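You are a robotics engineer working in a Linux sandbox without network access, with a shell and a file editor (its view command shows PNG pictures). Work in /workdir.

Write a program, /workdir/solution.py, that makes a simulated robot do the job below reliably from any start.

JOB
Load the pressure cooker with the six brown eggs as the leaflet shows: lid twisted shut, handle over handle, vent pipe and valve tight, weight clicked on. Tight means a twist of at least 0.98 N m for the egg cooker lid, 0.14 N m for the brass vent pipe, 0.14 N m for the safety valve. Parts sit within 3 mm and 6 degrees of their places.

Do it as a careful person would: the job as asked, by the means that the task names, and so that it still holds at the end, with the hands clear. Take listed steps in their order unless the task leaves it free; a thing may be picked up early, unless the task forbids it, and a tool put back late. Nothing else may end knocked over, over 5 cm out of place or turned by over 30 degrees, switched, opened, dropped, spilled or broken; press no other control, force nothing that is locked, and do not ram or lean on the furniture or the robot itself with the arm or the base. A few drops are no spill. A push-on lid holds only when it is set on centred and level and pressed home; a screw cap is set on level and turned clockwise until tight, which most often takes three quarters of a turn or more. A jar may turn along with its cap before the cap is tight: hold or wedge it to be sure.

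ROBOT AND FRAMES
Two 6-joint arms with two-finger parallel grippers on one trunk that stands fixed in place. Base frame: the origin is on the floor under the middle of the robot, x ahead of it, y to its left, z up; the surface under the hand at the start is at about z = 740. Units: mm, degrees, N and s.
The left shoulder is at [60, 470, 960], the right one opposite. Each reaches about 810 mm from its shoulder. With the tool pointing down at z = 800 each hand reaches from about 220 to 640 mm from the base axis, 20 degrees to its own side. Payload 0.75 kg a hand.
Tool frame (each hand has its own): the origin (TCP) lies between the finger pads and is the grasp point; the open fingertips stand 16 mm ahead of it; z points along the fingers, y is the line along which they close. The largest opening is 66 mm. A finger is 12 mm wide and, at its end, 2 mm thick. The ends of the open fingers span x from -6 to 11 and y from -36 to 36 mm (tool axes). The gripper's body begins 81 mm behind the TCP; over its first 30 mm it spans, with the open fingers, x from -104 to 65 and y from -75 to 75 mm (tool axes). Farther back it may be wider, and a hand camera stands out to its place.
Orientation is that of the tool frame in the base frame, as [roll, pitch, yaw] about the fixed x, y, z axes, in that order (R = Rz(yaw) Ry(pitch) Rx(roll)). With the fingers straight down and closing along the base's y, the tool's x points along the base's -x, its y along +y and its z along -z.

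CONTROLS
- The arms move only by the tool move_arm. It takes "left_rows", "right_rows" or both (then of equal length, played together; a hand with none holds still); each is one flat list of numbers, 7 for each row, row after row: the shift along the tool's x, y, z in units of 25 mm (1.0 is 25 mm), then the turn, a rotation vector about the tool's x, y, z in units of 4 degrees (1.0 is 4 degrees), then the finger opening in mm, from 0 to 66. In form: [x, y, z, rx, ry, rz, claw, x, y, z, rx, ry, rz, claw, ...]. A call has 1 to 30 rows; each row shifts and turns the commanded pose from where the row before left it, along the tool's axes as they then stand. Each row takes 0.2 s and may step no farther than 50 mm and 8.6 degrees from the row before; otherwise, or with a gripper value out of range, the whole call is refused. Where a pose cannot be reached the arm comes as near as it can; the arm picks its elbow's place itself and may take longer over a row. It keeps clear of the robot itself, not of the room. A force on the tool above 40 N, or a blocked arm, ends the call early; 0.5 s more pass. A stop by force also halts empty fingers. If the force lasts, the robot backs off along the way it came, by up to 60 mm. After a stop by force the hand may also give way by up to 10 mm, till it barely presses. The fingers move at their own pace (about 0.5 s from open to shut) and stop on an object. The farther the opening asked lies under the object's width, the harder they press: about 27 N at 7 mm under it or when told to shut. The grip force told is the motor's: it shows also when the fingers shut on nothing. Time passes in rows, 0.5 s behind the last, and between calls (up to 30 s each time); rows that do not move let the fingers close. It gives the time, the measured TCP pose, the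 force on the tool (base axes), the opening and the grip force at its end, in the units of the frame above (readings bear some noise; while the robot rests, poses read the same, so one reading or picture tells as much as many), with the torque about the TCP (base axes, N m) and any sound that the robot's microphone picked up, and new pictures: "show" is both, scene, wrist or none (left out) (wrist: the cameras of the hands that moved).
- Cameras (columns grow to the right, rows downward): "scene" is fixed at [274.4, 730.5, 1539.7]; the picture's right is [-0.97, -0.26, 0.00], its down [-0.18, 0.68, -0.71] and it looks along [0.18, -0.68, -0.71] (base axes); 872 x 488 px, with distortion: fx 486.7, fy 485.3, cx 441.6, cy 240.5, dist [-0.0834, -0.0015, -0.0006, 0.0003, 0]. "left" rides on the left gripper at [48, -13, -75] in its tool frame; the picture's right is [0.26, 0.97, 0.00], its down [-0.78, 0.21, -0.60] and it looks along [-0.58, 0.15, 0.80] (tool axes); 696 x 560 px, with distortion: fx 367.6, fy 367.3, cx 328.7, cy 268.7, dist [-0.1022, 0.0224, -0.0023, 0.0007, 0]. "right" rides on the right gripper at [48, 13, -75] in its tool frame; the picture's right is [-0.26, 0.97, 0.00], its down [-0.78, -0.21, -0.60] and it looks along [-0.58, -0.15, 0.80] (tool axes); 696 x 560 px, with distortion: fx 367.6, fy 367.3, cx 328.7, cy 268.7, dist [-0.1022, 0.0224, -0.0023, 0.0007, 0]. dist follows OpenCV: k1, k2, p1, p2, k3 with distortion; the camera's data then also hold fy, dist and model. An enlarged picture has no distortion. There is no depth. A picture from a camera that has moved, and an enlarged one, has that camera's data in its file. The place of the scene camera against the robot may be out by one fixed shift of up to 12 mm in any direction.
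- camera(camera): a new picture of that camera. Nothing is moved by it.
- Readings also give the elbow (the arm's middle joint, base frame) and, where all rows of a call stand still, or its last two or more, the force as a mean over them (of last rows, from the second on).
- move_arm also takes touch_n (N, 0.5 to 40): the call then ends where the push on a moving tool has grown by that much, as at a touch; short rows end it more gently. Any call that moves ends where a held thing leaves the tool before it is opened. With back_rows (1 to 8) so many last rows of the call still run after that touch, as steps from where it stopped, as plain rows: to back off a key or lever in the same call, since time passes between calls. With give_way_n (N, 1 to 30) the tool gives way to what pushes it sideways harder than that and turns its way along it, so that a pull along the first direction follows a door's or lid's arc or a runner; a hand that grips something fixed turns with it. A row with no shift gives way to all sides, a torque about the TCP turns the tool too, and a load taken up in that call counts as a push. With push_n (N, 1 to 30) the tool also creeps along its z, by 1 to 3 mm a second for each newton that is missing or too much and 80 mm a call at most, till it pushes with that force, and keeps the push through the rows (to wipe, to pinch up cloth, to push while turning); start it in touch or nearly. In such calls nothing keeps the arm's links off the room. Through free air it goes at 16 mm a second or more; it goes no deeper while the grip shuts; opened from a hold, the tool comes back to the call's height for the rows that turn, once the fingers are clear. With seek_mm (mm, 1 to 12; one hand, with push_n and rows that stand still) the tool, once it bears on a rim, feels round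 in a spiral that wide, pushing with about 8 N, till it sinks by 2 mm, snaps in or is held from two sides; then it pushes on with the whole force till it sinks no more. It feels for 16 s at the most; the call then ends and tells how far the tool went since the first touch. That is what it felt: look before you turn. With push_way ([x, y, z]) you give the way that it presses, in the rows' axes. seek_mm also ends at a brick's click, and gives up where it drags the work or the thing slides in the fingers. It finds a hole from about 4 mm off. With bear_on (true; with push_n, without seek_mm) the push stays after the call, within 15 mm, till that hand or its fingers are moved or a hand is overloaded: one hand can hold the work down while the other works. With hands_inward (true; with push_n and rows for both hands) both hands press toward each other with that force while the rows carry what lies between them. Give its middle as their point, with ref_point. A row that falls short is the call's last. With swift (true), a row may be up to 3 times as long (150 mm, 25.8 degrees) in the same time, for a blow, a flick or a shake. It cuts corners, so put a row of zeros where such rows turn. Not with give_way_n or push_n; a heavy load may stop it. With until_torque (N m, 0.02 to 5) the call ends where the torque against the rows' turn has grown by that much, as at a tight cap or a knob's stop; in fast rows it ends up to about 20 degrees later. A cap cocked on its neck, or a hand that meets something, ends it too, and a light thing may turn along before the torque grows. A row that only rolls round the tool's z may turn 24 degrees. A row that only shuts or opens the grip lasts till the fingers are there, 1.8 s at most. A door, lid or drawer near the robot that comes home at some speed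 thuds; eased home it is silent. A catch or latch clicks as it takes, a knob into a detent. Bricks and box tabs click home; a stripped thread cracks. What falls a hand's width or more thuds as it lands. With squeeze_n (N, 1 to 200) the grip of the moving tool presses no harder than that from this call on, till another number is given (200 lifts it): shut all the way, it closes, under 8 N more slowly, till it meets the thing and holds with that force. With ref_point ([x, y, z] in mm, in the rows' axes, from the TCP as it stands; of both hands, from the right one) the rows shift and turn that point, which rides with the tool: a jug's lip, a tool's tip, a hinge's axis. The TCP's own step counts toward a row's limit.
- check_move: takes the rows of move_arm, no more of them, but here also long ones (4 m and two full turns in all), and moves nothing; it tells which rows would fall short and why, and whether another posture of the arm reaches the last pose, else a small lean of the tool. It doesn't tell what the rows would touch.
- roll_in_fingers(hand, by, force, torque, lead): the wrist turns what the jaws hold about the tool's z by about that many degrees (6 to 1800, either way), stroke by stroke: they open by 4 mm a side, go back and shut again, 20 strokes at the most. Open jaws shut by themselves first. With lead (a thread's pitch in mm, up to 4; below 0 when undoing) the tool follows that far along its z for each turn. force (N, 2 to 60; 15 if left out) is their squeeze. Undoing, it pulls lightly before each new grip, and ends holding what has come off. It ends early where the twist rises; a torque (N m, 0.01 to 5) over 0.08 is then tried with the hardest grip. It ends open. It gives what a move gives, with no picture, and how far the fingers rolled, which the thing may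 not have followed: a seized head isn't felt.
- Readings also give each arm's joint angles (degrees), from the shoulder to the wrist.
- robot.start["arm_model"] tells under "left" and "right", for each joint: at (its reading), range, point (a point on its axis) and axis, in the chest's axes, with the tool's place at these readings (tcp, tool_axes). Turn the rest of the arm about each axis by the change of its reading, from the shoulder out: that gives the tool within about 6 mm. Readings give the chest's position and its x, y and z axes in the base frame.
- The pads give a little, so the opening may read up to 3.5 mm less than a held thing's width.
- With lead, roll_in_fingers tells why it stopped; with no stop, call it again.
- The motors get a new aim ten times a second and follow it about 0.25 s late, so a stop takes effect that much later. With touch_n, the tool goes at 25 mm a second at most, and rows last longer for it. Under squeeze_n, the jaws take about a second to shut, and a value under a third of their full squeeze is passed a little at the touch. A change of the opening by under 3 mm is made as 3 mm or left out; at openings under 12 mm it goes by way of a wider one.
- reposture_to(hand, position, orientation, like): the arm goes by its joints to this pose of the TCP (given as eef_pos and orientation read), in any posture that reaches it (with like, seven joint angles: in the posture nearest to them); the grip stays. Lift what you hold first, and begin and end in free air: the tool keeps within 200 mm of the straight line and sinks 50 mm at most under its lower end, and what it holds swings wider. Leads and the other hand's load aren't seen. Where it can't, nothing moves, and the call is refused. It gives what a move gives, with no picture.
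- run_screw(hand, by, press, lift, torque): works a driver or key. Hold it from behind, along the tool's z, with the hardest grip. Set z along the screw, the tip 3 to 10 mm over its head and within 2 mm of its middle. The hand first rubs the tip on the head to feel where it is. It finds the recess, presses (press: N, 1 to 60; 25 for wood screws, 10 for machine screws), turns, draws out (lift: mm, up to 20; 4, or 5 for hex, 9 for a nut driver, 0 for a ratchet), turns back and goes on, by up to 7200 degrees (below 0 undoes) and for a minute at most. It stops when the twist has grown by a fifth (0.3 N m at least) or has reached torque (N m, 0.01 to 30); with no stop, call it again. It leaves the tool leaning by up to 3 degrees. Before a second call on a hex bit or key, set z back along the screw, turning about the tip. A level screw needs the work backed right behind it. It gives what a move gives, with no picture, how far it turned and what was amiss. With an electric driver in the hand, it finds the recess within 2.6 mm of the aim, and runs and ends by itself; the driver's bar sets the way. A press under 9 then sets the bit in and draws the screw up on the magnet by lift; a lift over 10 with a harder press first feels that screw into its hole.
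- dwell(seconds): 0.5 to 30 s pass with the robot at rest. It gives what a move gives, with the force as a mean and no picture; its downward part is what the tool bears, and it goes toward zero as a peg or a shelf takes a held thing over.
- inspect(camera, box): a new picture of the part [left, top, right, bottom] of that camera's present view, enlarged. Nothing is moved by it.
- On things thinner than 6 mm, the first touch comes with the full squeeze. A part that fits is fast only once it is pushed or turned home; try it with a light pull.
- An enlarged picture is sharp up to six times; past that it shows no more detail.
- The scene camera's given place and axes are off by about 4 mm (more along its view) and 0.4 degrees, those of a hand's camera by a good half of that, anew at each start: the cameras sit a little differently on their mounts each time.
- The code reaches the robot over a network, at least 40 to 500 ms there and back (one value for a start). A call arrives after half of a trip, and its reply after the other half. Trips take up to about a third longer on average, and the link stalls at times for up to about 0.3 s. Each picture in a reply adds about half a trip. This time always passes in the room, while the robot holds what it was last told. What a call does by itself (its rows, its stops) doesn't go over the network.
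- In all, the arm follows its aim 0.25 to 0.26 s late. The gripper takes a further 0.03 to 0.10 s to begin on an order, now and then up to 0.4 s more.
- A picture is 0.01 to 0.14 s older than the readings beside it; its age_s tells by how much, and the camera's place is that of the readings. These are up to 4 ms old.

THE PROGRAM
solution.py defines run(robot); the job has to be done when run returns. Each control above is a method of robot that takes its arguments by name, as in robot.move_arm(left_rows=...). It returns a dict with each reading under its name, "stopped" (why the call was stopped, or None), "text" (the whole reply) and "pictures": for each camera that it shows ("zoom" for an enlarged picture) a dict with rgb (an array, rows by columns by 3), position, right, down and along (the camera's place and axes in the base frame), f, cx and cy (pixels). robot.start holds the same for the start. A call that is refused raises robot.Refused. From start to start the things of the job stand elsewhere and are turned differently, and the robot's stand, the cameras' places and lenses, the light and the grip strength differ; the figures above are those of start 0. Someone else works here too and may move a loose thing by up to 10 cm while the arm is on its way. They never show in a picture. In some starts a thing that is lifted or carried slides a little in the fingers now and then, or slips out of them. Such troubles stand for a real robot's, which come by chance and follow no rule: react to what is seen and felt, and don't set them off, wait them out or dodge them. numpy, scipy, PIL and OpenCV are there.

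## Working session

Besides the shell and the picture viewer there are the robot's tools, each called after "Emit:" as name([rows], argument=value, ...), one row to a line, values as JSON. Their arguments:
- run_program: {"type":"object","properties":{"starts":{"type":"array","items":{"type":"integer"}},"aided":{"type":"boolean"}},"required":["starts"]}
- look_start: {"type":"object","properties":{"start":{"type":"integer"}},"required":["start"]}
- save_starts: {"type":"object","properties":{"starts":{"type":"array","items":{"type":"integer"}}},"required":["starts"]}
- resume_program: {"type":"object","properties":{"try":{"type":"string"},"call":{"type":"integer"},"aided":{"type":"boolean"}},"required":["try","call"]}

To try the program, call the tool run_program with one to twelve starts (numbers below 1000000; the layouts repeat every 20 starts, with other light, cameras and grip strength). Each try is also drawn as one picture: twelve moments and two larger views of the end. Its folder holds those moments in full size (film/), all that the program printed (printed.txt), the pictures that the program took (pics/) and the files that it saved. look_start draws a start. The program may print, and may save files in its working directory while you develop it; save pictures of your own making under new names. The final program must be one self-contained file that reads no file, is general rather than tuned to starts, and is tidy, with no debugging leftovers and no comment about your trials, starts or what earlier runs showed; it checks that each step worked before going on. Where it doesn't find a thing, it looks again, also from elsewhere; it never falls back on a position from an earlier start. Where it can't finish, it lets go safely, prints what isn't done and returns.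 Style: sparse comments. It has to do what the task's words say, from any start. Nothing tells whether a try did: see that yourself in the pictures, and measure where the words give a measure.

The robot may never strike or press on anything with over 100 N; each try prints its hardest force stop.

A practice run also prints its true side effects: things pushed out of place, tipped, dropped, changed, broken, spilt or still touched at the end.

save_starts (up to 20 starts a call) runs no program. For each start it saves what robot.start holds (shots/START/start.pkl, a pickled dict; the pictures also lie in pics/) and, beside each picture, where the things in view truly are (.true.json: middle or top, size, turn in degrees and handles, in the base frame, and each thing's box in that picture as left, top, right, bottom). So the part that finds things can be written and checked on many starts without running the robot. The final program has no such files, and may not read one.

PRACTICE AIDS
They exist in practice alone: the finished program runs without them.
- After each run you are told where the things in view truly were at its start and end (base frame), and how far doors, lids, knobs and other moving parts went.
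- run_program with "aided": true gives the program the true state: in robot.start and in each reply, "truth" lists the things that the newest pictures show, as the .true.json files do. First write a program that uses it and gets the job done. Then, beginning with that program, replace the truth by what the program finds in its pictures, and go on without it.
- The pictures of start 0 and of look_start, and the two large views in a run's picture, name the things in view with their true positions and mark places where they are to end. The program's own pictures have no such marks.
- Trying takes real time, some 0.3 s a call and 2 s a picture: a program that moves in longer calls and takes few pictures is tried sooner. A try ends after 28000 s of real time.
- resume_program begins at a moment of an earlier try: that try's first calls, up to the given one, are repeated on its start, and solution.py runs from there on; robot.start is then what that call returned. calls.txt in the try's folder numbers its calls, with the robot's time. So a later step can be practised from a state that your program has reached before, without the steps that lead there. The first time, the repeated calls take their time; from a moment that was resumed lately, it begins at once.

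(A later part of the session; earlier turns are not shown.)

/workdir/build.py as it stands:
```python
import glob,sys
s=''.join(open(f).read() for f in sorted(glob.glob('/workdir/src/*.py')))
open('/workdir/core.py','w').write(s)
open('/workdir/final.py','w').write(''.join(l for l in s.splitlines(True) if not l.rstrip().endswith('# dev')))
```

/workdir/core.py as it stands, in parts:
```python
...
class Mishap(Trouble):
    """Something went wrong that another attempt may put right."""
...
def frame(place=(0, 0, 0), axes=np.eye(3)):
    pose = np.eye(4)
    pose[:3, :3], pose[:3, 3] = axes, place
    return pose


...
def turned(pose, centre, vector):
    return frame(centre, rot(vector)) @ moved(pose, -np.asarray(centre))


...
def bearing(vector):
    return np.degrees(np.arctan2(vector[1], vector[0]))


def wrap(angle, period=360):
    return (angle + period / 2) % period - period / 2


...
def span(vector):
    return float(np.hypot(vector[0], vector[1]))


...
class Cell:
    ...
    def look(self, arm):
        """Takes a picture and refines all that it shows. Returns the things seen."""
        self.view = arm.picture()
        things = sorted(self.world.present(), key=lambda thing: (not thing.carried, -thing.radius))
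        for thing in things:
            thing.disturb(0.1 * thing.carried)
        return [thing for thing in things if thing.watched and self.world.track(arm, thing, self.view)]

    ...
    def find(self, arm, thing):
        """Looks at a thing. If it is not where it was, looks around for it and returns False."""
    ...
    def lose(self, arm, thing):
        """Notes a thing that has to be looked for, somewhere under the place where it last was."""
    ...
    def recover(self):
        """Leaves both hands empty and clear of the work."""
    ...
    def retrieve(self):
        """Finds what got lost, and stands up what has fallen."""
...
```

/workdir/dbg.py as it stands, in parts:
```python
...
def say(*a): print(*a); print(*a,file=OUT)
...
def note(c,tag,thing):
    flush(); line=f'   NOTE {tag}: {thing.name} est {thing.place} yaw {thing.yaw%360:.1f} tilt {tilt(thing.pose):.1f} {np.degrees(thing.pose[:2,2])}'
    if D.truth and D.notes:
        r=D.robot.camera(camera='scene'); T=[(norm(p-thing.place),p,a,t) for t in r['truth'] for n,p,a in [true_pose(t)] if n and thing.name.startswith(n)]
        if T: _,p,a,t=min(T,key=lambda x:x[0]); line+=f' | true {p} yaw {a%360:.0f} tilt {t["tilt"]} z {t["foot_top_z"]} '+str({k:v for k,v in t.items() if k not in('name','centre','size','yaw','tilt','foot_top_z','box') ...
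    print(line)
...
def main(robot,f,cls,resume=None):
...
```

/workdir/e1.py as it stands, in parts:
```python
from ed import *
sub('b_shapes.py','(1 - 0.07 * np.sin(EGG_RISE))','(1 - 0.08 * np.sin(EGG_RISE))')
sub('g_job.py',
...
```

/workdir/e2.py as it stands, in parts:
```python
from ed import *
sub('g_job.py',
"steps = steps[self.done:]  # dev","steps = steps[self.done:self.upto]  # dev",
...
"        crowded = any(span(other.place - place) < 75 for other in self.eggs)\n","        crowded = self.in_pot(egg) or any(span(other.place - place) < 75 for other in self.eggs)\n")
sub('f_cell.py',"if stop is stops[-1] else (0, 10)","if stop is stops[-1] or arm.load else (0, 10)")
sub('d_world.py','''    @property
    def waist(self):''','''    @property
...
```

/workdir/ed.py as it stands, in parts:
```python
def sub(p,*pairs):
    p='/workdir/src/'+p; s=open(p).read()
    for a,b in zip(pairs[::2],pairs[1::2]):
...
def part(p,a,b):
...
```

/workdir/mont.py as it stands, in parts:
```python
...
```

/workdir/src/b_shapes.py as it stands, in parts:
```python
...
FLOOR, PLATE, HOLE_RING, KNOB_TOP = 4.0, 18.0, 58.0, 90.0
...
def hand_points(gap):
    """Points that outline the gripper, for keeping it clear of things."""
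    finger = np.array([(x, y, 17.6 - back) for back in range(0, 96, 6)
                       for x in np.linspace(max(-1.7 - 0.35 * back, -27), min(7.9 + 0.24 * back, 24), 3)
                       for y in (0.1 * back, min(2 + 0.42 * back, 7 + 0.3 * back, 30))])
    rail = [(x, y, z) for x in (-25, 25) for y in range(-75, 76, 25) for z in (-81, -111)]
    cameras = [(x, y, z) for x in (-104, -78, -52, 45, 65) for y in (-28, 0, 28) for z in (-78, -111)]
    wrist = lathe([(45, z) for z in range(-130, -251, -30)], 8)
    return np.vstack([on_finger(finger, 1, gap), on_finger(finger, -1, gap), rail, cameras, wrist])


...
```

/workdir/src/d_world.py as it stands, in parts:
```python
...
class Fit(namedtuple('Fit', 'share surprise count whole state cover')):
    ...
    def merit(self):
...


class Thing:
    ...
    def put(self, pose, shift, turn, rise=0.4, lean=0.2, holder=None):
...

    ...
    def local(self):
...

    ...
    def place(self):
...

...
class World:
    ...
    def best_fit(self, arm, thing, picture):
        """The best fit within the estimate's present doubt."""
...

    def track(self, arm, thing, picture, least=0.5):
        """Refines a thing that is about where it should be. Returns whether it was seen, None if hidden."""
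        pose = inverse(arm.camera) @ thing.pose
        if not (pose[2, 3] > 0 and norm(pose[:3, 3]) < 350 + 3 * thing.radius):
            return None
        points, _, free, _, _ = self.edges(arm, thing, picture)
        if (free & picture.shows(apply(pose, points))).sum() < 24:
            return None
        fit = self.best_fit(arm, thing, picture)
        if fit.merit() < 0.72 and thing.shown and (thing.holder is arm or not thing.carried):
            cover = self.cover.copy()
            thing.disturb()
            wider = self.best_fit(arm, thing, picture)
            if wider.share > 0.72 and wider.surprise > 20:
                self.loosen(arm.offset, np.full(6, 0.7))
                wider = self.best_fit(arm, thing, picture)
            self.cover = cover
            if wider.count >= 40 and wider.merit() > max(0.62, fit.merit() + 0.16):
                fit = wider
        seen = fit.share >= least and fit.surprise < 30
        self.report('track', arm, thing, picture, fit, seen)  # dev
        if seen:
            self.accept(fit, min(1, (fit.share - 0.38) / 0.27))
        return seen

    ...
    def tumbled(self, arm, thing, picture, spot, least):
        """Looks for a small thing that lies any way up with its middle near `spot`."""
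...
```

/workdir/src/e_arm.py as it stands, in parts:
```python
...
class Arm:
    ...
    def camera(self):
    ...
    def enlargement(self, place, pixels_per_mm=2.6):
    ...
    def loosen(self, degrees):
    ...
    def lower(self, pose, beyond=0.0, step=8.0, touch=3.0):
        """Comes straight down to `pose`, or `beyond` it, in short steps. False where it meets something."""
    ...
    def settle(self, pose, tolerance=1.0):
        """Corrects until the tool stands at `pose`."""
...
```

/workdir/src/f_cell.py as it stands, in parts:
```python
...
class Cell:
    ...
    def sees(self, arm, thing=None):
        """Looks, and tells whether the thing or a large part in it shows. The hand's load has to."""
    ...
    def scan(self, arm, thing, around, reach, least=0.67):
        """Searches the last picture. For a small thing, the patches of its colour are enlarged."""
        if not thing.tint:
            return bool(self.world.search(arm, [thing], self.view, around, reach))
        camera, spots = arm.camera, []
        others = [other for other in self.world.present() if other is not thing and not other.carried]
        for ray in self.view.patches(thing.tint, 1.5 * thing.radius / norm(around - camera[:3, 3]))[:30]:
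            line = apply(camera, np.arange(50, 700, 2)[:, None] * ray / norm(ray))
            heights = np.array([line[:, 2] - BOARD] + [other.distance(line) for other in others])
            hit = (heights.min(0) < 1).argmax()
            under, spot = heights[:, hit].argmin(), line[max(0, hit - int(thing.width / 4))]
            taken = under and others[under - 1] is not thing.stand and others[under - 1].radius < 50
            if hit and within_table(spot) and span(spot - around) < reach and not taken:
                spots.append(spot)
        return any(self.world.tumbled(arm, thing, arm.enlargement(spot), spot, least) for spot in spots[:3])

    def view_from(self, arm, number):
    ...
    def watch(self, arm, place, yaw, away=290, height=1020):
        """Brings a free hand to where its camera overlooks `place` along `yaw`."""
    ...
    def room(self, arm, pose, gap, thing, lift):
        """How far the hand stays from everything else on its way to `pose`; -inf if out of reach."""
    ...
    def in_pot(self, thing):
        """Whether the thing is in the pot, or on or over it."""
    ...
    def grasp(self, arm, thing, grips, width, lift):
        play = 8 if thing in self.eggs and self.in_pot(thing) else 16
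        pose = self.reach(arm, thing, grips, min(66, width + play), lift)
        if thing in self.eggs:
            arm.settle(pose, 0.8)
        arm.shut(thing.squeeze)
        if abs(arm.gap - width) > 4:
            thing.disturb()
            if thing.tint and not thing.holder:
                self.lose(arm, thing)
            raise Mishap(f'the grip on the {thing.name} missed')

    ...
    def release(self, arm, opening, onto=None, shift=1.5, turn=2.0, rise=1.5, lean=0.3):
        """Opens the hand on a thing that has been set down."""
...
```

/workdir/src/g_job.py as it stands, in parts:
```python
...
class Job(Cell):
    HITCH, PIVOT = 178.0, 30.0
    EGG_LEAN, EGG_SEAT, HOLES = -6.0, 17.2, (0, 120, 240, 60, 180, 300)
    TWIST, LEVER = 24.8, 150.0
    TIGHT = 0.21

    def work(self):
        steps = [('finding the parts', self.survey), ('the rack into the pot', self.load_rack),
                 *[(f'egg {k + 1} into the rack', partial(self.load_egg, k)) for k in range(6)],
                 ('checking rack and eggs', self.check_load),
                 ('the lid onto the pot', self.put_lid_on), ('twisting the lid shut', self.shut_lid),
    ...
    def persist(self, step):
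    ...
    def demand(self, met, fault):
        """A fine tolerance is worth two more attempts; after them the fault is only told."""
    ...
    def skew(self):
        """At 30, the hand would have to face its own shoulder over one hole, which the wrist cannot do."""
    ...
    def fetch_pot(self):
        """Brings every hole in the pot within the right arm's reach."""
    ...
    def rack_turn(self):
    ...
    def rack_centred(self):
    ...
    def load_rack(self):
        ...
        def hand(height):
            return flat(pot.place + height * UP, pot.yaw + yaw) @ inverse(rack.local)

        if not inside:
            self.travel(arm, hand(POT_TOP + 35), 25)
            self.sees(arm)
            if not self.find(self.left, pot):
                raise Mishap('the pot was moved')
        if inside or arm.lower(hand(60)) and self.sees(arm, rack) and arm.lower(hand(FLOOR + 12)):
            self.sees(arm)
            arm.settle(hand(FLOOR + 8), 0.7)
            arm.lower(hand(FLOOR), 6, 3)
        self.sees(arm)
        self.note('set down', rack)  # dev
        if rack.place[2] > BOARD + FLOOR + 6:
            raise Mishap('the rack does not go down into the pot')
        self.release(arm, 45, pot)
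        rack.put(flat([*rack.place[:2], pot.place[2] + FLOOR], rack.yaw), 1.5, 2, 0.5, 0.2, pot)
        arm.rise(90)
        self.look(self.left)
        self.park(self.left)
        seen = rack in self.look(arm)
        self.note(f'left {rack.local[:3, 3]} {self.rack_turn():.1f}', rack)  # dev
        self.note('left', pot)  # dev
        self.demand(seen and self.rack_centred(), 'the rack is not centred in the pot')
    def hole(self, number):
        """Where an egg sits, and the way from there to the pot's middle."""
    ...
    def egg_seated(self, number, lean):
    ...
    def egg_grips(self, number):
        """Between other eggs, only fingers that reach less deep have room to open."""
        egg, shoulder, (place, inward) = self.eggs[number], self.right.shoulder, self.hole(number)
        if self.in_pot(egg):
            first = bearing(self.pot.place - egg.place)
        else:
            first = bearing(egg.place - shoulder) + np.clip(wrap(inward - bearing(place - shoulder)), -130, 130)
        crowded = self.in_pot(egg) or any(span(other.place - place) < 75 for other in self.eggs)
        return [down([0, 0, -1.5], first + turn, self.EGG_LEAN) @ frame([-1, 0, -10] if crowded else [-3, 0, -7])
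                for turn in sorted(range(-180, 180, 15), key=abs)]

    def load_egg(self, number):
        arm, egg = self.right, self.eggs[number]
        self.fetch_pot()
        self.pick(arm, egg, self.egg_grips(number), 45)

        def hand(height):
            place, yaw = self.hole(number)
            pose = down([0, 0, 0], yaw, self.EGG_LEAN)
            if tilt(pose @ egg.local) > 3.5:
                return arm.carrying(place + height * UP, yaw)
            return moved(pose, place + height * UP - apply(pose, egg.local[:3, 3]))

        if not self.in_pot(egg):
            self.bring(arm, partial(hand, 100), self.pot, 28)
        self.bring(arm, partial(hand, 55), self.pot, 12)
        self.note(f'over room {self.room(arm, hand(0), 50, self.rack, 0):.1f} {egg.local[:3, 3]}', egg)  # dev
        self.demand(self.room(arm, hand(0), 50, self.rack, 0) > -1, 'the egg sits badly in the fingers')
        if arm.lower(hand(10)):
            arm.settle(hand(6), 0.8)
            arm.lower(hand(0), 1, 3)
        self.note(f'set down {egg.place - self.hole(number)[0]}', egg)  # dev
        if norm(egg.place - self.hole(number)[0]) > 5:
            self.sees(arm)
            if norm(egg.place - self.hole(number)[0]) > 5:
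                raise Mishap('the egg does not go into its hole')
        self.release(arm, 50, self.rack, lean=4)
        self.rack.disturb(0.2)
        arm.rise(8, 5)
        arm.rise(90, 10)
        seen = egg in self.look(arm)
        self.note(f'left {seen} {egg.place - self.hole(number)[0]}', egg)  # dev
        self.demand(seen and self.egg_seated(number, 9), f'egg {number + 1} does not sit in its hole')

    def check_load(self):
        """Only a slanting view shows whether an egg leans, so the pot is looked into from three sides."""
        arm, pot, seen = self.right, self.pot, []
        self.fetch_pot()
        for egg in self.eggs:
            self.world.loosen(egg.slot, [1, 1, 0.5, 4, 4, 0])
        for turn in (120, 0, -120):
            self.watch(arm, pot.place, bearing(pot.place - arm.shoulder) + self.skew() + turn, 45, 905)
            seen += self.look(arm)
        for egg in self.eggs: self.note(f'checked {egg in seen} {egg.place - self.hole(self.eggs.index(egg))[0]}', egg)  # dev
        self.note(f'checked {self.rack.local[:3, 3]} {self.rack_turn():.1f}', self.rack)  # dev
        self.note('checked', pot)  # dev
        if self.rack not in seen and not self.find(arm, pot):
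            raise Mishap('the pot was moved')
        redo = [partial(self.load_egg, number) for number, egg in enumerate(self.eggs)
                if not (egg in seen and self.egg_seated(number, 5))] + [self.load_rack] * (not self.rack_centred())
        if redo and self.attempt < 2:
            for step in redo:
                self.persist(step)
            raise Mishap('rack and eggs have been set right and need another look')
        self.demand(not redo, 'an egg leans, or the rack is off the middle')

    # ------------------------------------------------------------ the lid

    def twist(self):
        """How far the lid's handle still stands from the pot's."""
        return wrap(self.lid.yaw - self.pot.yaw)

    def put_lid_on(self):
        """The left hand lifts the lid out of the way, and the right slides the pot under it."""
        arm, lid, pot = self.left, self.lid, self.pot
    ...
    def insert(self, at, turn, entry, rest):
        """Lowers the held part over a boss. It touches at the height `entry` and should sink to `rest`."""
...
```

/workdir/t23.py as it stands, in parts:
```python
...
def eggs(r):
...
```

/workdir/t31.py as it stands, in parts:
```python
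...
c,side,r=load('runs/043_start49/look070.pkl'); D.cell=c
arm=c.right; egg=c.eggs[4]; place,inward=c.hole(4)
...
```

```bash
cd /workdir; python3 mont.py 2 700 runs/043_start52/look018.jpg runs/043_start52/look019.jpg;  awk '/NOTE gripped: rack/{f=1} f{print} /Again: the rack is/{exit}' runs/043_start49/log.txt | grep -E "rack|pot" | cut -c1-170
```

```text
   NOTE gripped: rack est [ 565.4 -271.7  752. ] yaw 330.2 tilt 0.1 [-0.1 -0. ] | true [ 570. -276.  752.] yaw 270 tilt 0 z [752.0, 842.0] 
     rack 0.94/0/199 [ 1.9 -0.2 86.5] 51.1; pot 0.74/0/60 [ 443.  -112.5  751.9] 225.5
   NOTE lifted: rack est [ 564.8 -272.3  858.8] yaw 330.4 tilt 0.5 [0.4 0.2] | true [ 570. -276.  859.] yaw 270 tilt 1 z [859.0, 951.0] 
     rack 0.86/0/102 [ 1.9 -0.2 86.5] 51.1; lid 0.79/0/120 [542.4 273.  752. ] 215.4; pot 0.73/1/220 [ 443.2 -112.8  751.9] 225.3
     rack 0.89/0/199 [ 1.9 -0.2 86.5] 51.1; egg 0.78/0/54; egg 0.72/0/30; egg 0.86/0/43; egg 0.83/0/69
     rack 0.77/1/161 [ 2.  -0.2 86.3] 51.1; lid 0.72/1/123 [542.5 273.1 752. ] 215.4; pot 0.78/2/165 [ 443.2 -112.7  751.9] 225.2
     rack 0.93/0/200 [ 1.9 -0.2 86.3] 51.1; pot 0.88/1/140 [ 443.2 -112.5  751.9] 225.2; egg 0.63/0/24
     rack 0.91/0/198 [ 1.9 -0.1 86.4] 51.1; pot 0.79/1/46 [ 443.1 -112.6  751.9] 225.2
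     rack 0.88/3/202 [ 2.1 -0.3 86.5] 51.1; pot 0.79/0/41 [ 443.1 -112.6  751.8] 225.2
   NOTE set down: rack est [ 444.3 -110.2  755.6] yaw 315.3 tilt 0.1 [-0.1 -0.1] | true [ 449. -112.  756.] yaw 255 tilt 0 z [756.0, 846.0] 
     lid 0.77/3/109 [542.3 273.  752.1] 215.4; pot 0.74/3/217 [ 443.  -112.8  751.8] 225.2; rack 0.85/0/53 [ 443.6 -110.2  755.8] 15.5
     pot 0.77/0/158 [ 443.  -112.7  751.8] 225.2; rack 0.94/0/204 [ 443.8 -110.1  755.8] 15.4; egg 0.72/0/30; egg 0.84/0/58; egg 0.65/0/28
   NOTE left [-2.4 -1.3  3.9] 0.2: rack est [ 443.8 -110.1  755.7] yaw 315.4 tilt 0.0 [0. 0.] | true [ 449. -112.  756.] yaw 255 tilt 0 z [756.0, 846.0] 
   NOTE left: pot est [ 443.  -112.7  751.8] yaw 225.2 tilt 0.2 [-0.2  0.1] | true [ 448.3 -114.7  752. ] yaw 225 tilt 0 z [752.0, 852.0] 
Again: the rack is not centred in the pot
```

View /workdir/pics/m.png

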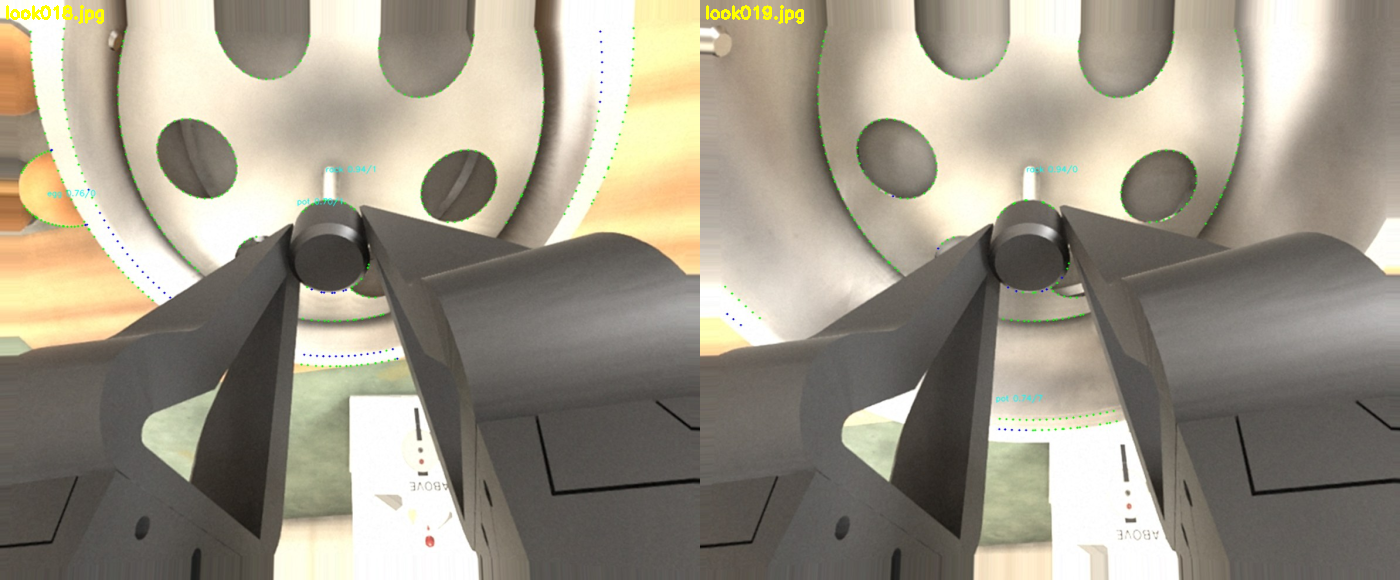

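```bash
cd /workdir; cat ed.py; python3 - <<'E'
from ed import *
sub('d_world.py',"if wider.count >= 40 and wider.merit()","if wider.count >= 30 + thing.radius / 2 and wider.merit()")
sub('b_shapes.py',"min(2 + 0.42 * back, 7 + 0.3 * back, 30))","min(2.6 + 0.42 * back, 32))")
sub('g_job.py',"EGG_LEAN, EGG_SEAT, HOLES = -6.0,","EGG_LEAN, EGG_SEAT, HOLES = -9.0,",
"""        if inside or arm.lower(hand(60)) and self.sees(arm, rack) and arm.lower(hand(FLOOR + 12)):
            self.sees(arm)
            arm.settle(hand(FLOOR + 8), 0.7)
            arm.lower(hand(FLOOR), 6, 3)
        self.sees(arm)
        self.note('set down', rack)  # dev
        if rack.place[2] > BOARD + FLOOR + 6:
            raise Mishap('the rack does not go down into the pot')
""","""        if inside or arm.lower(hand(60)) and self.sees(arm, rack) and arm.lower(hand(FLOOR + 9)):
            arm.lower(hand(FLOOR), 4, 3)
        self.sees(arm)
        if rack.place[2] > BOARD + FLOOR + 6:
            raise Mishap('the rack does not go down into the pot')
        arm.settle(hand(FLOOR + 0.7), 0.7)
        self.note('set down', rack)  # dev
""",
'''        """Between other eggs, only fingers that reach less deep have room to open."""''',
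'''        """The fingers have to pass between the other eggs and the pot's rim, so they lean and reach just deep enough."""''',
"""        crowded = self.in_pot(egg) or any(span(other.place - place) < 75 for other in self.eggs)
""","",
"frame([-1, 0, -10] if crowded else [-3, 0, -7])","frame([-1, 0, -12])",
"""        self.note(f'over room {self.room(arm, hand(0), 50, self.rack, 0):.1f} {egg.local[:3, 3]}', egg)  # dev
        self.demand(self.room(arm, hand(0), 50, self.rack, 0) > -1, 'the egg sits badly in the fingers')
""","""        self.note(f'over room {self.room(arm, hand(0), 48, self.rack, 0):.1f} {egg.local[:3, 3]}', egg)  # dev
        self.demand(self.room(arm, hand(0), 48, self.rack, 0) > -1, 'the egg sits badly in the fingers')
""",
"self.release(arm, 50, self.rack, lean=4)","self.release(arm, 48, self.rack, lean=4)",
"""            for step in redo:
                self.persist(step)
            raise""","""            for step in redo:
                with suppress(Mishap):
                    step()
                    continue
                break
            raise""")
sub('f_cell.py',"play = 8 if thing in self.eggs","play = 6 if thing in self.eggs",
"""        return any(self.world.tumbled(arm, thing, arm.enlargement(spot), spot, least) for spot in spots[:3])
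""","""        found = any(self.world.tumbled(arm, thing, arm.enlargement(spot), spot, least) for spot in spots[:3])
        if found and not thing.footed:
            self.look_across(arm, thing)
        return found

    def look_across(self, arm, egg):
        \"\"\"An egg that leans towards a camera looks like one that leans away. A view from the side decides.\"\"\"
        ray = egg.place - arm.camera[:3, 3]
        twins = [egg.pose, turned(egg.pose, egg.place, 180 * ray / norm(ray))]
        twins = [pose @ frame(axes=rot([0, flip, 0])) for pose in twins for flip in (0, 180)]
        outward = bearing(egg.place - arm.shoulder)
        self.watch(arm, egg.place, outward + wrap(bearing(ray) + 90 - outward, 180), 45, egg.place[2] + 115)
        picture, merits = arm.picture(), []
        for pose in twins:
            egg.put(pose, 4, 8, 4, 8)
            merits.append(self.world.best_fit(arm, egg, picture).merit() - (pose[2, 2] < -0.4))
        print('twins', np.round(merits, 2).tolist(), [pose[:3, 2].round(2).tolist() for pose in twins])  # dev
        egg.put(twins[np.argmax(merits)], 4, 8, 4, 8)
        self.world.track(arm, egg, picture)
""")
E
grep -n "hand_points\|\.gap\b" src/f_cell.py | head -20
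```

```text
def sub(p,*pairs):
    p='/workdir/src/'+p; s=open(p).read()
    for a,b in zip(pairs[::2],pairs[1::2]):
        assert s.count(a)==1,(p,a,s.count(a)); s=s.replace(a,b)
    open(p,'w').write(s)
def part(p,a,b):
    s=open('/workdir/src/'+p).read(); return s[s.index(a):s.index(b)]
132:        height = top + 20 - min((arm.bulk(arm.gap) @ end[2, :3]).min() for end in (arm.pose, pose))
225:        if abs(arm.gap - width) > 4:
301:        arm.fingers(min(66, max(arm.gap + 16, 36)), 3)
```

```bash
cd /workdir; python3 - <<'E'
from ed import *
old=part('g_job.py',"        for egg in self.eggs:\n            self.world.loosen(egg.slot","    # ------------------------------------------------------------ the lid")
new='''        for egg in filter(self.in_pot, self.eggs):
            egg.put(egg.pose, 1.5, 2, 1, 4, self.rack)
        for turn in (120, 0, -120):
            self.watch(arm, pot.place, bearing(pot.place - arm.shoulder) + self.skew() + turn, 45, 905)
            seen += self.look(arm)
        for egg in self.eggs: self.note(f'checked {egg in seen} {egg.place - self.hole(self.eggs.index(egg))[0]}', egg)  # dev
        self.note(f'checked {self.rack.local[:3, 3]} {self.rack_turn():.1f}', self.rack)  # dev
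        self.note('checked', pot)  # dev
        if self.rack not in seen and not self.find(arm, pot):
            raise Mishap('the pot was moved')
        for egg in filter(self.in_pot, self.eggs):
            if egg not in seen:
                self.lose(arm, egg)
                raise Mishap('an egg is not in its hole')
        fussy = self.attempt < 2
        redo = [partial(self.load_egg, k) for k in range(6) if not self.egg_seated(k, 5 if fussy else 30)]
        for step in redo + [self.load_rack] * (fussy and not self.rack_centred()):
            step()
            raise Mishap('the load has been set right and needs another look')
        self.demand(self.rack_centred() and all(self.egg_seated(k, 6) for k in range(6)),
                    'an egg leans, or the rack is off the middle')

'''
new=new.replace('''        for step in redo + [self.load_rack] * (fussy and not self.rack_centred()):
            step()
            raise Mishap(''','''        redo += [self.load_rack] * (fussy and not self.rack_centred())
        for step in redo:
            step()
        if redo:
            raise Mishap(''')
sub('g_job.py',old,new,
"""        arm, egg = self.right, self.eggs[number]
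        self.fetch_pot()
""","""        arm, egg = self.right, self.eggs[number]
        if self.attempt > 2 and self.egg_seated(number, 30):
            return
        self.fetch_pot()
""")
E
python3 build.py; python3 t31.py | sed -n '7,9p' | cut -c1-170
cat > solution.py <<'E'
import sys; sys.path.insert(0,'/workdir')
from dbg import *
def test(c):
    # re-pick every egg from the full rack, re-centre the rack, then test the twin view
    c.attempt=0
    for k in range(6):
        try: c.load_egg(k)
        except Mishap as m: say(k,m); c.recover(); c.retrieve()
    c.attempt=2; c.check_load(); c.attempt=0
    try: c.load_rack()
    except Mishap as m: say(m); c.recover(); c.retrieve()
    c.attempt=2; c.check_load()
    for k in (0,4):
        c.lose(c.right,c.eggs[k]); c.retrieve()
    c.attempt=2; c.check_load()
def run(robot): main(robot,test,Job,'/workdir/runs/043_start53/ck_09.pkl')
E
```

```text
-9 7 gap42 pot 3.4 [ 24.  -53.  -54.4] eggs 1.6 rack 4.8 | gap50 pot 1.5 [ 23.7 -55.3 -48.4] eggs -0.6 rack 4.8 6
-9 10 gap42 pot 4.2 [ 23.7 -51.3 -48.4] eggs 3.0 rack 7.8 | gap50 pot 1.8 [ 23.7 -55.3 -48.4] eggs 0.7 rack 7.7 6
-9 13 gap42 pot 4.6 [ 23.7 -51.3 -48.4] eggs 4.4 rack 10.7 | gap50 pot 2.2 [ 23.7 -55.3 -48.4] eggs 2.2 rack 10.7 6
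```

Emit:
resume_program(try="043_start53", call=373, aided=true)

```text
start 53: the program ran to its end; ended at 1056 s after 323 calls; force stops 0; side effects: none; picture: runs/046_start53/film.png
truly, at the start (base frame, mm): egg rack middle [570.0, -275.0, 797.0], turned -90.0 degrees; brown egg middle [433.0, -270.0, 785.0], turned -90.0 degrees; brown egg middle [433.0, -335.0, 785.0], turned -90.0 degrees; brown egg middle [433.0, -400.0, 785.0], turned -90.0 degrees; brown egg middle [371.0, -270.0, 785.0], turned -90.0 degrees; brown egg middle [371.0, -335.0, 785.0], turned -90.0 degrees; brown egg middle [371.0, -400.0, 785.0], turned -90.0 degrees; egg cooker lid middle [502.0, 236.0, 779.0], turned -55.0 degrees; brass vent pipe middle [380.0, 370.0, 777.0], turned -90.0 degrees; safety valve middle [380.0, 305.0, 768.0], turned -90.0 degrees; whistle weight middle [380.0, 240.0, 770.0], turned -90.0 degrees; egg cooker pot middle [508.0, -51.0, 802.0], turned -50.0 degrees; cooker parts board middle [500.0, -20.0, 754.0], turned -90.0 degrees
truly, at the end (base frame, mm): egg rack middle [447.0, -109.0, 801.0], turned -106.0 degrees; brown egg middle [431.0, -164.0, 791.0], turned 41.0 degrees; brown egg middle [503.0, -94.0, 791.0], turned -46.0 degrees; brown egg middle [407.0, -67.0, 791.0], turned -81.0 degrees; brown egg middle [488.0, -150.0, 791.0], turned -100.0 degrees; brown egg middle [463.0, -53.0, 791.0], turned -90.0 degrees; brown egg middle [391.0, -123.0, 791.0], turned -56.0 degrees; egg cooker lid middle [502.0, 236.0, 779.0], turned -55.0 degrees; brass vent pipe middle [380.0, 370.0, 777.0], turned -90.0 degrees; safety valve middle [380.0, 305.0, 768.0], turned -90.0 degrees; whistle weight middle [380.0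, 240.0, 770.0], turned -90.0 degrees; egg cooker pot middle [413.0, -143.0, 802.0], turned -46.0 degrees; cooker parts board middle [500.0, -20.0, 754.0], turned -90.0 degrees; cooker leaflet middle [846.0, -130.0, 873.0], turned -92.0 degrees
[671] twins [0.42, -0.45, 0.88, -0.13] [[-0.5, -0.31, 0.81], [0.5, 0.31, -0.81], [-0.02, -0.04, 1.0], [0.02, 0.04, -1.0]]
[679] twins [0.88, -0.11, 0.38, -0.6] [[-0.0, 0.01, 1.0], [0.0, -0.01, -1.0], [-0.46, -0.38, 0.81], [0.46, 0.38, -0.81]]
calls 696 looks 113 cpu 43 wall 665
```

```bash
cd /workdir; grep -E "NOTE (over room|set down|left|checked|found)" runs/046_start53/log.txt | sed -E 's/ yaw [0-9.]+//g; s/ z \[.*//' | cut -c9-150 | awk 'NR<=34 || /found/'; grep -cE "supp ([3-9]|1[0-9])\." runs/046_start53/log.txt
```

```text
over room 1.9 [ 2.3 -0.1 11.6]: egg est [ 427.3 -161.5  845.3] tilt 2.4 [-0.1  2.4] | true [ 432. -165.  847.] tilt 1
set down [-0.  -0.4  0.3]: egg est [ 426.9 -161.1  791.1] tilt 2.4 [-0.   2.4] | true [ 431. -164.  792.] tilt 1
left True [-0.1  0.3 -0. ]: egg est [ 426.6 -160.5  790.8] tilt 0.6 [-0.5  0.1] | true [ 431. -164.  791.] tilt 0
over room 0.3 [ 2.8 -0.2  9.7]: egg est [500.5 -92.2 846.3] tilt 2.4 [-2.   1.3] | true [507. -96. 848.] tilt 2
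set down [0.1 0.5 0.2]: egg est [499.  -90.9 791.3] tilt 2.3 [-1.8  1.3] | true [505. -95. 792.] tilt 1
left True [-0.4  0.  -0.7]: egg est [498.6 -91.7 790.3] tilt 0.8 [0.8 0.1] | true [504. -96. 791.] tilt 1
over room 2.9 [ 1.1 -0.1 12.6]: egg est [403.5 -63.6 846.5] tilt 1.5 [-1.  -1.1] | true [409. -66. 848.] tilt 1
set down [-0.2  0.2 -0.4]: egg est [402.4 -63.4 790.6] tilt 1.5 [-1.  -1.1] | true [408. -66. 791.] tilt 1
left True [-0.1 -0.1 -1.2]: egg est [402.6 -63.5 789.7] tilt 1.3 [-1.3  0.3] | true [408. -66. 791.] tilt 1
over room 1.2 [ 1.6 -0.2  9.9]: egg est [ 482.8 -147.5  845.4] tilt 2.1 [-1.4  1.5] | true [ 488. -152.  846.] tilt 1
set down [-0.3 -0.3 -0.2]: egg est [ 482.2 -147.6  790.9] tilt 2.2 [-1.3  1.8] | true [ 487. -152.  791.] tilt 1
left True [-0.2  0.2 -0.5]: egg est [ 481.9 -147.5  790.5] tilt 1.0 [0.7 0.7] | true [ 486. -152.  791.] tilt 1
over room 2.6 [-0.2 -0.2 11.1]: egg est [459.1 -49.6 845.3] tilt 1.2 [-0.9  0.7] | true [465. -53. 847.] tilt 1
set down [ 0.4  0.3 -0.5]: egg est [459.6 -49.7 790.6] tilt 1.4 [-1.2  0.7] | true [465. -53. 791.] tilt 1
left True [-0.2  0.  -1.3]: egg est [459.3 -49.8 789.7] tilt 1.1 [-0.   1.1] | true [465. -53. 791.] tilt 1
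over room 1.6 [ 2.1 -0.  11.5]: egg est [ 387.1 -118.5  846.2] tilt 0.3 [-0.2 -0.2] | true [ 392. -122.  847.] tilt 2
set down [ 0.1 -0.3 -0.4]: egg est [ 386.2 -118.6  790.7] tilt 0.1 [ 0.1 -0.1] | true [ 391. -121.  791.] tilt 2
left True [ 0.1 -0.1 -1.1]: egg est [ 386.5 -118.3  789.8] tilt 2.5 [-2.5  0.3] | true [ 391. -121.  791.] tilt 1
checked True [-0.2  0.1  0.3]: egg est [ 425.7 -160.7  791.3] tilt 1.7 [0.7 1.6] | true [ 430. -164.  791.] tilt 0
checked True [-0.3  0.  -0. ]: egg est [498.7 -92.  791. ] tilt 2.1 [-1.8  1.1] | true [504. -96. 791.] tilt 1
checked True [-0.2 -0.   0.1]: egg est [402.7 -63.  791.1] tilt 0.9 [-0.9  0. ] | true [409. -66. 791.] tilt 1
checked True [-0.4 -0.   0.1]: egg est [ 481.9 -147.6  791.1] tilt 1.1 [0.3 1.1] | true [ 487. -152.  791.] tilt 1
checked True [0.  0.2 0.1]: egg est [459.4 -49.6 791.1] tilt 1.1 [-0.4  1. ] | true [465. -53. 791.] tilt 1
checked True [-0.2  0.2  0.3]: egg est [ 386.  -118.3  791.3] tilt 1.5 [-1.  -1.1] | true [ 391. -121.  791.] tilt 1
checked [ 0.1 -0.1  4.1] -1.3: rack est [ 442.6 -105.3  755.8] tilt 0.1 [-0.1  0. ] | true [ 448. -109.  756.] tilt 0
checked: pot est [ 442.7 -105.3  751.7] tilt 0.0 [-0.  0.] | true [ 447.9 -109.3  752. ] tilt 0
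set down: rack est [ 442.4 -104.9  755.7] tilt 0.2 [-0.1 -0.2] | true [ 447. -109.  756.] tilt 0
left [ 0.  -0.7  3.8] 0.4: rack est [ 442.4 -105.   755.5] tilt 0.0 [-0. -0.] | true [ 447. -109.  756.] tilt 0
left: pot est [ 442.9 -105.5  751.7] tilt 0.1 [-0.1  0. ] | true [ 447.9 -109.3  752. ] tilt 0
checked True [-0.2  0.1  0.4]: egg est [ 426.8 -161.1  791.2] tilt 1.5 [0.  1.5] | true [ 431. -164.  791.] tilt 0
checked True [-0.3  0.  -0.1]: egg est [497.9 -90.4 790.8] tilt 1.8 [-1.7  0.8] | true [503. -94. 791.] tilt 1
checked True [-0.3 -0.   0. ]: egg est [401.  -64.2 790.9] tilt 1.2 [-1.2 -0. ] | true [407. -67. 791.] tilt 1
checked True [-0.4 -0.   0.1]: egg est [ 482.7 -146.4  790.9] tilt 0.5 [0.3 0.4] | true [ 488. -150.  791.] tilt 1
checked True [-0.1  0.1  0.1]: egg est [457.3 -49.2 791. ] tilt 1.2 [-0.6  1. ] | true [463. -53. 791.] tilt 1
found: egg est [ 425.8 -160.3  789.9] tilt 1.5 [-1.3  0.8] | true [ 431. -164.  791.] tilt 0
found: egg est [456.4 -48.3 789.1] tilt 1.6 [-0.   1.6] | true [463. -53. 791.] tilt 1
3
```

```bash
cd /workdir; cp -r src src_ctx11; python3 build.py; python3 -m pyflakes final.py 2>&1 | head; grep -n "dev\b\|note(\|report(" final.py; awk 'length>120' final.py | wc -l; cat src/z_run.py; cp final.py solution.py
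```

```text
python3.13: No module named pyflakes
6


def run(robot):
    Job(robot).work()
```

Emit:
run_program(starts=[55,56])

```text
start 55: the program ran to its end; ended at 1127 s after 615 calls; force stops 0; side effects: none; picture: runs/047_start55/film.png
truly, at the start (base frame, mm): egg rack middle [570.0, -275.0, 797.0], turned -90.0 degrees; brown egg middle [433.0, -270.0, 785.0], turned -90.0 degrees; brown egg middle [433.0, -335.0, 785.0], turned -90.0 degrees; brown egg middle [433.0, -400.0, 785.0], turned -90.0 degrees; brown egg middle [371.0, -270.0, 785.0], turned -90.0 degrees; brown egg middle [371.0, -335.0, 785.0], turned -90.0 degrees; brown egg middle [371.0, -400.0, 785.0], turned -90.0 degrees; egg cooker lid middle [502.0, 236.0, 779.0], turned -55.0 degrees; brass vent pipe middle [380.0, 370.0, 777.0], turned -90.0 degrees; safety valve middle [380.0, 305.0, 768.0], turned -90.0 degrees; whistle weight middle [380.0, 240.0, 770.0], turned -90.0 degrees; egg cooker pot middle [508.0, -51.0, 802.0], turned -50.0 degrees; cooker parts board middle [500.0, -20.0, 754.0], turned -90.0 degrees
truly, at the end (base frame, mm): egg cooker lid middle [421.0, 32.0, 869.0], turned -10.0 degrees; brass vent pipe middle [431.0, 90.0, 893.0], turned -16.0 degrees; safety valve middle [441.0, 147.0, 884.0], turned -8.0 degrees; whistle weight middle [431.0, 90.0, 910.0], turned -69.0 degrees

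start 56: the program ran to its end; ended at 1171 s after 732 calls; force stops 0; side effects: none; picture: runs/047_start56/film.png
truly, at the start (base frame, mm): egg rack middle [570.0, -275.0, 797.0], turned -90.0 degrees; brown egg middle [433.0, -270.0, 785.0], turned -90.0 degrees; brown egg middle [433.0, -335.0, 785.0], turned -90.0 degrees; brown egg middle [433.0, -400.0, 785.0], turned -90.0 degrees; brown egg middle [371.0, -270.0, 785.0], turned -90.0 degrees; brown egg middle [371.0, -335.0, 785.0], turned -90.0 degrees; brown egg middle [371.0, -400.0, 785.0], turned -90.0 degrees; egg cooker lid middle [502.0, 237.0, 779.0], turned -55.0 degrees; brass vent pipe middle [380.0, 370.0, 777.0], turned -90.0 degrees; safety valve middle [380.0, 305.0, 768.0], turned -90.0 degrees; whistle weight middle [380.0, 240.0, 770.0], turned -90.0 degrees; egg cooker pot middle [508.0, -51.0, 802.0], turned -50.0 degrees; cooker parts board middle [500.0, -20.0, 754.0], turned -90.0 degrees
truly, at the end (base frame, mm): egg cooker lid middle [421.0, 23.0, 869.0], turned -8.0 degrees; brass vent pipe middle [430.0, 81.0, 893.0], turned -8.0 degrees; safety valve middle [438.0, 138.0, 884.0], turned -5.0 degrees; whistle weight middle [430.0, 81.0, 910.0], turned -80.0 degrees
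Again: the lid did not come tight with its handle over the pot's
```

```bash
cd /workdir; cp final.py fallback047.py; ls runs/047_start55 runs/047_start55/pics | head -20; cat runs/047_start56/printed.txt
```

```text
runs/047_start55:
calls.txt
film
film.png
pics
printed.txt
solution.py

runs/047_start55/pics:
000_left.json
000_left.png
000_right.json
000_right.png
000_scene.json
000_scene.png
003_right.json
003_right.png
006_right.json
006_right.png
009_right.json
Again: the lid did not come tight with its handle over the pot's
```

View /workdir/runs/047_start55/film.png

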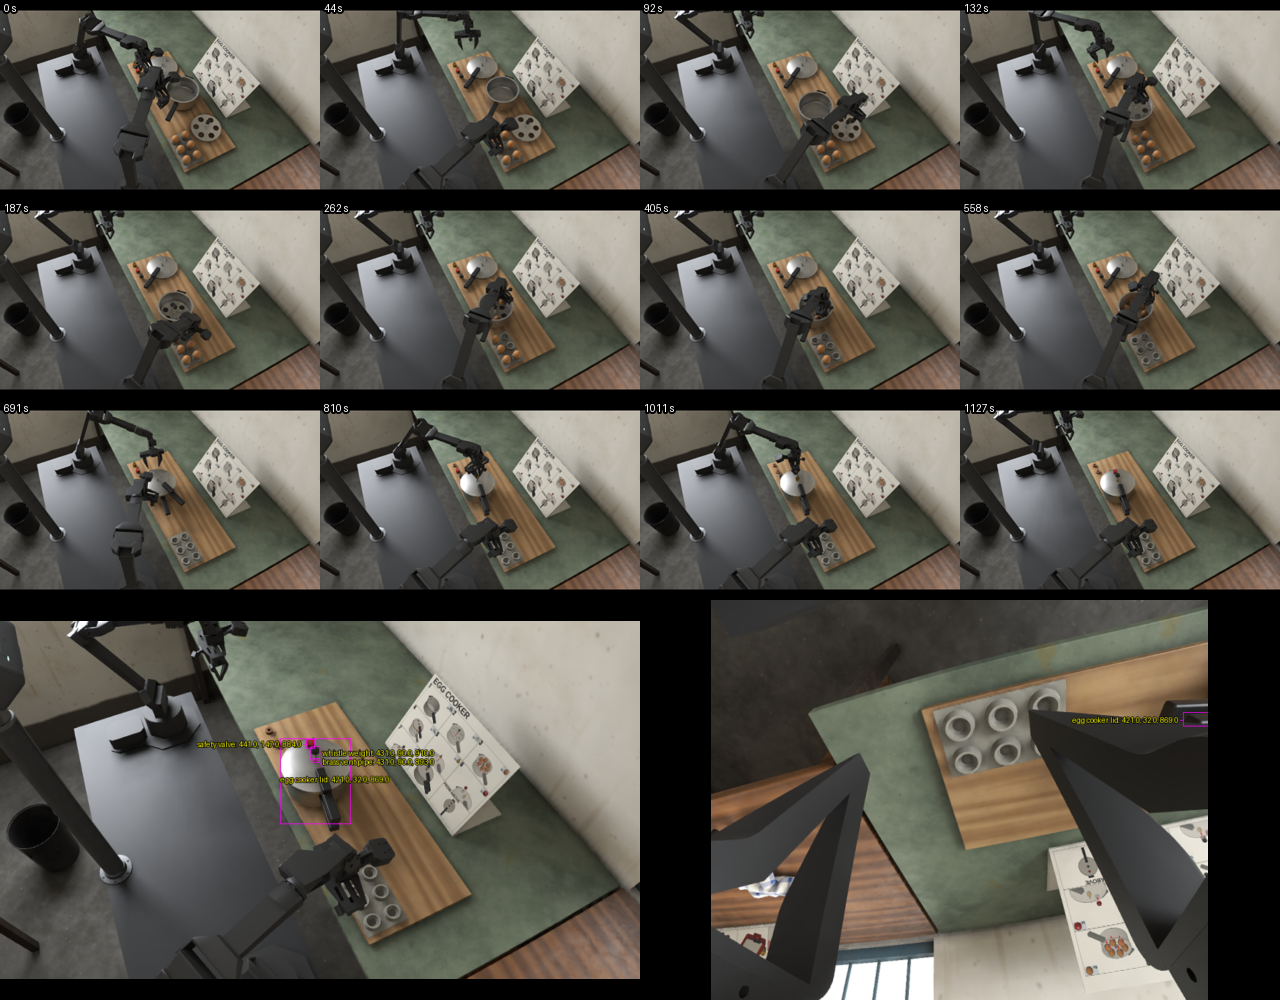

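```bash
cd /workdir; ls runs | grep -E "^03[89]|^042_start38"; grep -n "checkpoint" runs/042_start38/log.txt | tail -3; awk '/checkpoint 12/{f=1} f' runs/042_start38/log.txt | grep -vE "^   \[[0-9]+\] [lr] n[0-9]" | cut -c1-200 | head -60
```

```text
038_start33
039_start33
042_start38
666:== checkpoint 10 call 564
746:== checkpoint 11 call 639
824:== checkpoint 12 call 712
== checkpoint 12 call 712
  look 119 [715] left at [369.6 241.6 861.4]
     weight 0.80/2/74 [371.3 238.6 752.2]; stand 0.80/1/90 [371.4 368.4 763.9]; stand 0.76/5/90 [371.5 303.1 764. ]
  look 120 [717] left at [372.8 239.1 821. ]
     weight 0.83/1/99 [371.4 238.6 752.2]; stand 0.86/1/73 [371.4 368.3 763.9]; stand 0.59/5/91 [371.3 302.9 764.1]
   [724] l fingers 0 {'squeeze_n': 200} gap 26.6 force 25.8 at [370.6 241.1 775.8]
   [725] l fingers 0 {} gap 26.6 force 26.1 at [370.6 241.1 775.8]
   NOTE gripped: weight est [371.3 238.6 752.2] yaw 4.3 tilt 0.1 [-0.1 -0. ] | true [378. 241. 752.] yaw 0 tilt 0 z [752.0, 788.0] 
  look 121 [728] left at [372.1 239.8 816. ]
     weight 0.85/2/85 [ 1.2 -0.2 24.3]
   NOTE lifted: weight est [371.6 238.7 791.7] yaw 4.5 tilt 0.2 [-0.2 -0.1] | true [380. 240. 792.] yaw 0 tilt 0 z [792.0, 828.0] 
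Again: the left hand cannot reach [441.  68. 988.]
   [732] r fingers 66 {} gap 66.0 force 0.1 at [ 256.2 -401.2 1065.8]
  look 122 [734] left at [371.1 239.5 830.8]
     weight 0.87/0/83 [ 1.2 -0.2 24.5]
  look 123 [736] left at [372.1 239.5 804.5]
     weight 0.86/0/84 [ 1.1 -0.1 24.5]; stand 0.64/1/27 [371.4 302.9 764.1]
   NOTE over home: weight est [370.6 238.4 779.6] yaw 0.1 tilt 0.1 [0.1 0. ] | true [380. 240. 780.] yaw 0 tilt 0 z [780.0, 816.0] 
   NOTE home [ 0.1 -1.2 -1.1]: weight est [371.4 237.3 751.1] yaw 0.3 tilt 0.2 [-0.1  0.2] | true [380. 238. 752.] yaw 0 tilt 0 z [752.0, 788.0] 
   [748] l fingers 42.6 {} gap 42.4 force 0.0 at [371.9 237.9 775.9]
  look 124 [753] left at [ 333.4  263.9 1007. ]
   [754] inspect {'camera': 'left', 'box': [152, 12, 467, 265]} | None | 2.07 times; it has an f, cx and cy of its own
     lid 0.89/1/86 [440.3  68.7 841.9] 260.0; safety valve 0.75/1/70 [450.4 125.8 879.8] 27.9; stand 0.80/0/90 [371.5 368.3 763.8]; stand 0.83/4/90 [371.4 303.1 764. ]; vent pipe 0.86/1/68 [440.7  68.
  look 125 [754] zoom {'camera': 'left', 'box': [152, 12, 467, 265]}
     S:weight 0.84/0/81 [372.1 236.2 750.7] axis [-0.0, 0.0, 1.0] merits [0.85, 0.72, 0.65, 0.64, 0.6]
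   NOTE found: weight est [372.1 236.2 750.7] yaw 353.3 tilt 0.3 [-0.2  0.1] | true [380. 238. 752.] yaw 0 tilt 0 z [752.0, 788.0] 
  look 126 [759] left at [371. 236. 860.]
     weight 0.81/2/75 [371.9 236.6 752. ]; stand 0.82/0/90 [371.6 368.3 763.9]; stand 0.76/5/91 [371.5 303.  764.1]
  look 127 [761] left at [371.7 237.6 822.1]
     weight 0.77/1/94 [372.  236.7 751.3]; stand 0.90/1/90 [371.5 368.3 763.8]; stand 0.69/4/90 [371.4 302.9 764.2]
   [768] l fingers 0 {'squeeze_n': 200} gap 27.1 force 25.8 at [371.4 238.7 775.7]
   [769] l fingers 0 {} gap 27.1 force 25.8 at [371.4 238.7 775.7]
   NOTE gripped: weight est [371.9 236.8 751.6] yaw 354.6 tilt 0.4 [-0.4 -0.2] | true [379. 238. 752.] yaw 0 tilt 0 z [752.0, 788.0] 
  look 128 [772] left at [371.8 238.8 812.8]
     weight 0.82/0/86 [ 1.6 -0.2 24.1]; stand 0.92/0/90 [371.5 368.3 763.8]; stand 0.57/3/47 [371.5 302.9 764.3]
   NOTE lifted: weight est [371.5 236.9 788.7] yaw 355.2 tilt 0.2 [ 0.  -0.2] | true [380. 238. 789.] yaw 0 tilt 0 z [789.0, 826.0] 
Again: the left hand cannot reach [442.  69. 988.]
   [776] r fingers 66 {} gap 66.0 force 0.0 at [ 256.8 -401.4 1067.7]
  look 129 [778] left at [370.1 239.  829.8]
     weight 0.77/0/89 [ 1.5 -0.1 24.1]; stand 0.88/0/90 [371.5 368.3 763.7]
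  look 130 [780] left at [372.  237.6 804.3]
     weight 0.79/0/84 [ 1.5 -0.1 24.1]; stand 0.88/0/90 [371.5 368.3 763.7]; stand 0.58/4/70 [371.4 302.8 764.4]
   NOTE over home: weight est [371.9 236.  780.1] yaw 0.3 tilt 0.2 [-0.1  0.1] | true [380. 237. 780.] yaw 0 tilt 0 z [780.0, 816.0] 
   NOTE home [ 1.2 -0.3 -0.3]: weight est [373.1 236.5 751.3] yaw 0.1 tilt 0.2 [-0.2 -0.1] | true [381. 237. 752.] yaw 0 tilt 0 z [752.0, 788.0] 
   [793] l fingers 43.0 {} gap 43.0 force 0.0 at [373.6 238.  775.7]
  look 131 [798] left at [ 335.2  265.7 1007.4]
   [799] inspect {'camera': 'left', 'box': [150, 13, 465, 266]} | None | 2.07 times; it has an f, cx and cy of its own
     lid 0.86/2/79 [440.7  68.9 841.8] 259.9; safety valve 0.74/1/70 [450.8 126.1 879.8] 27.9; stand 0.76/0/90 [371.6 368.3 763.7]; stand 0.86/3/90 [371.4 302.9 764.3]; vent pipe 0.84/1/68 [440.9  69.
  look 132 [799] zoom {'camera': 'left', 'box': [150, 13, 465, 266]}
     S:weight 0.83/0/82 [373.8 235.4 749.9] axis [-0.01, -0.0, 1.0] merits [0.85, 0.77, 0.71, 0.63, 0.59]
   NOTE found: weight est [373.8 235.4 749.9] yaw 358.1 tilt 0.3 [-0.3 -0.1] | true [381. 237. 752.] yaw 0 tilt 0 z [752.0, 788.0] 
  look 133 [804] left at [373.5 237.2 860. ]
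     weight 0.75/1/74 [373.3 235.9 752. ]; stand 0.86/0/90 [371.6 368.3 763.7]; stand 0.77/5/91 [371.5 302.9 764.4]
  look 134 [806] left at [372.2 237.4 820.9]
     weight 0.77/1/94 [373.4 235.9 751.5]; stand 0.90/0/90 [371.6 368.3 763.6]; stand 0.67/5/90 [371.5 302.8 764.4]
   [813] l fingers 0 {'squeeze_n': 200} gap 27.1 force 25.8 at [374.1 237.  776.3]
   [814] l fingers 0 {} gap 27.1 force 25.8 at [374.1 237.  776.3]
   NOTE gripped: weight est [373.3 236.  751.6] yaw 358.3 tilt 0.5 [-0.4 -0.2] | true [382. 237. 752.] yaw 0 tilt 0 z [752.0, 788.0] 
  look 135 [817] left at [374.3 236.4 813.7]
     weight 0.81/0/84 [ 0.9 -0.1 25. ]; stand 0.91/0/90 [371.6 368.3 763.6]; stand 0.56/2/56 [371.5 302.8 764.5]
```

```bash
cd /workdir; awk '/\[870\]/{f=1} f' runs/042_start38/log.txt | cut -c1-210 | head -48
```

```text
(no output)
```

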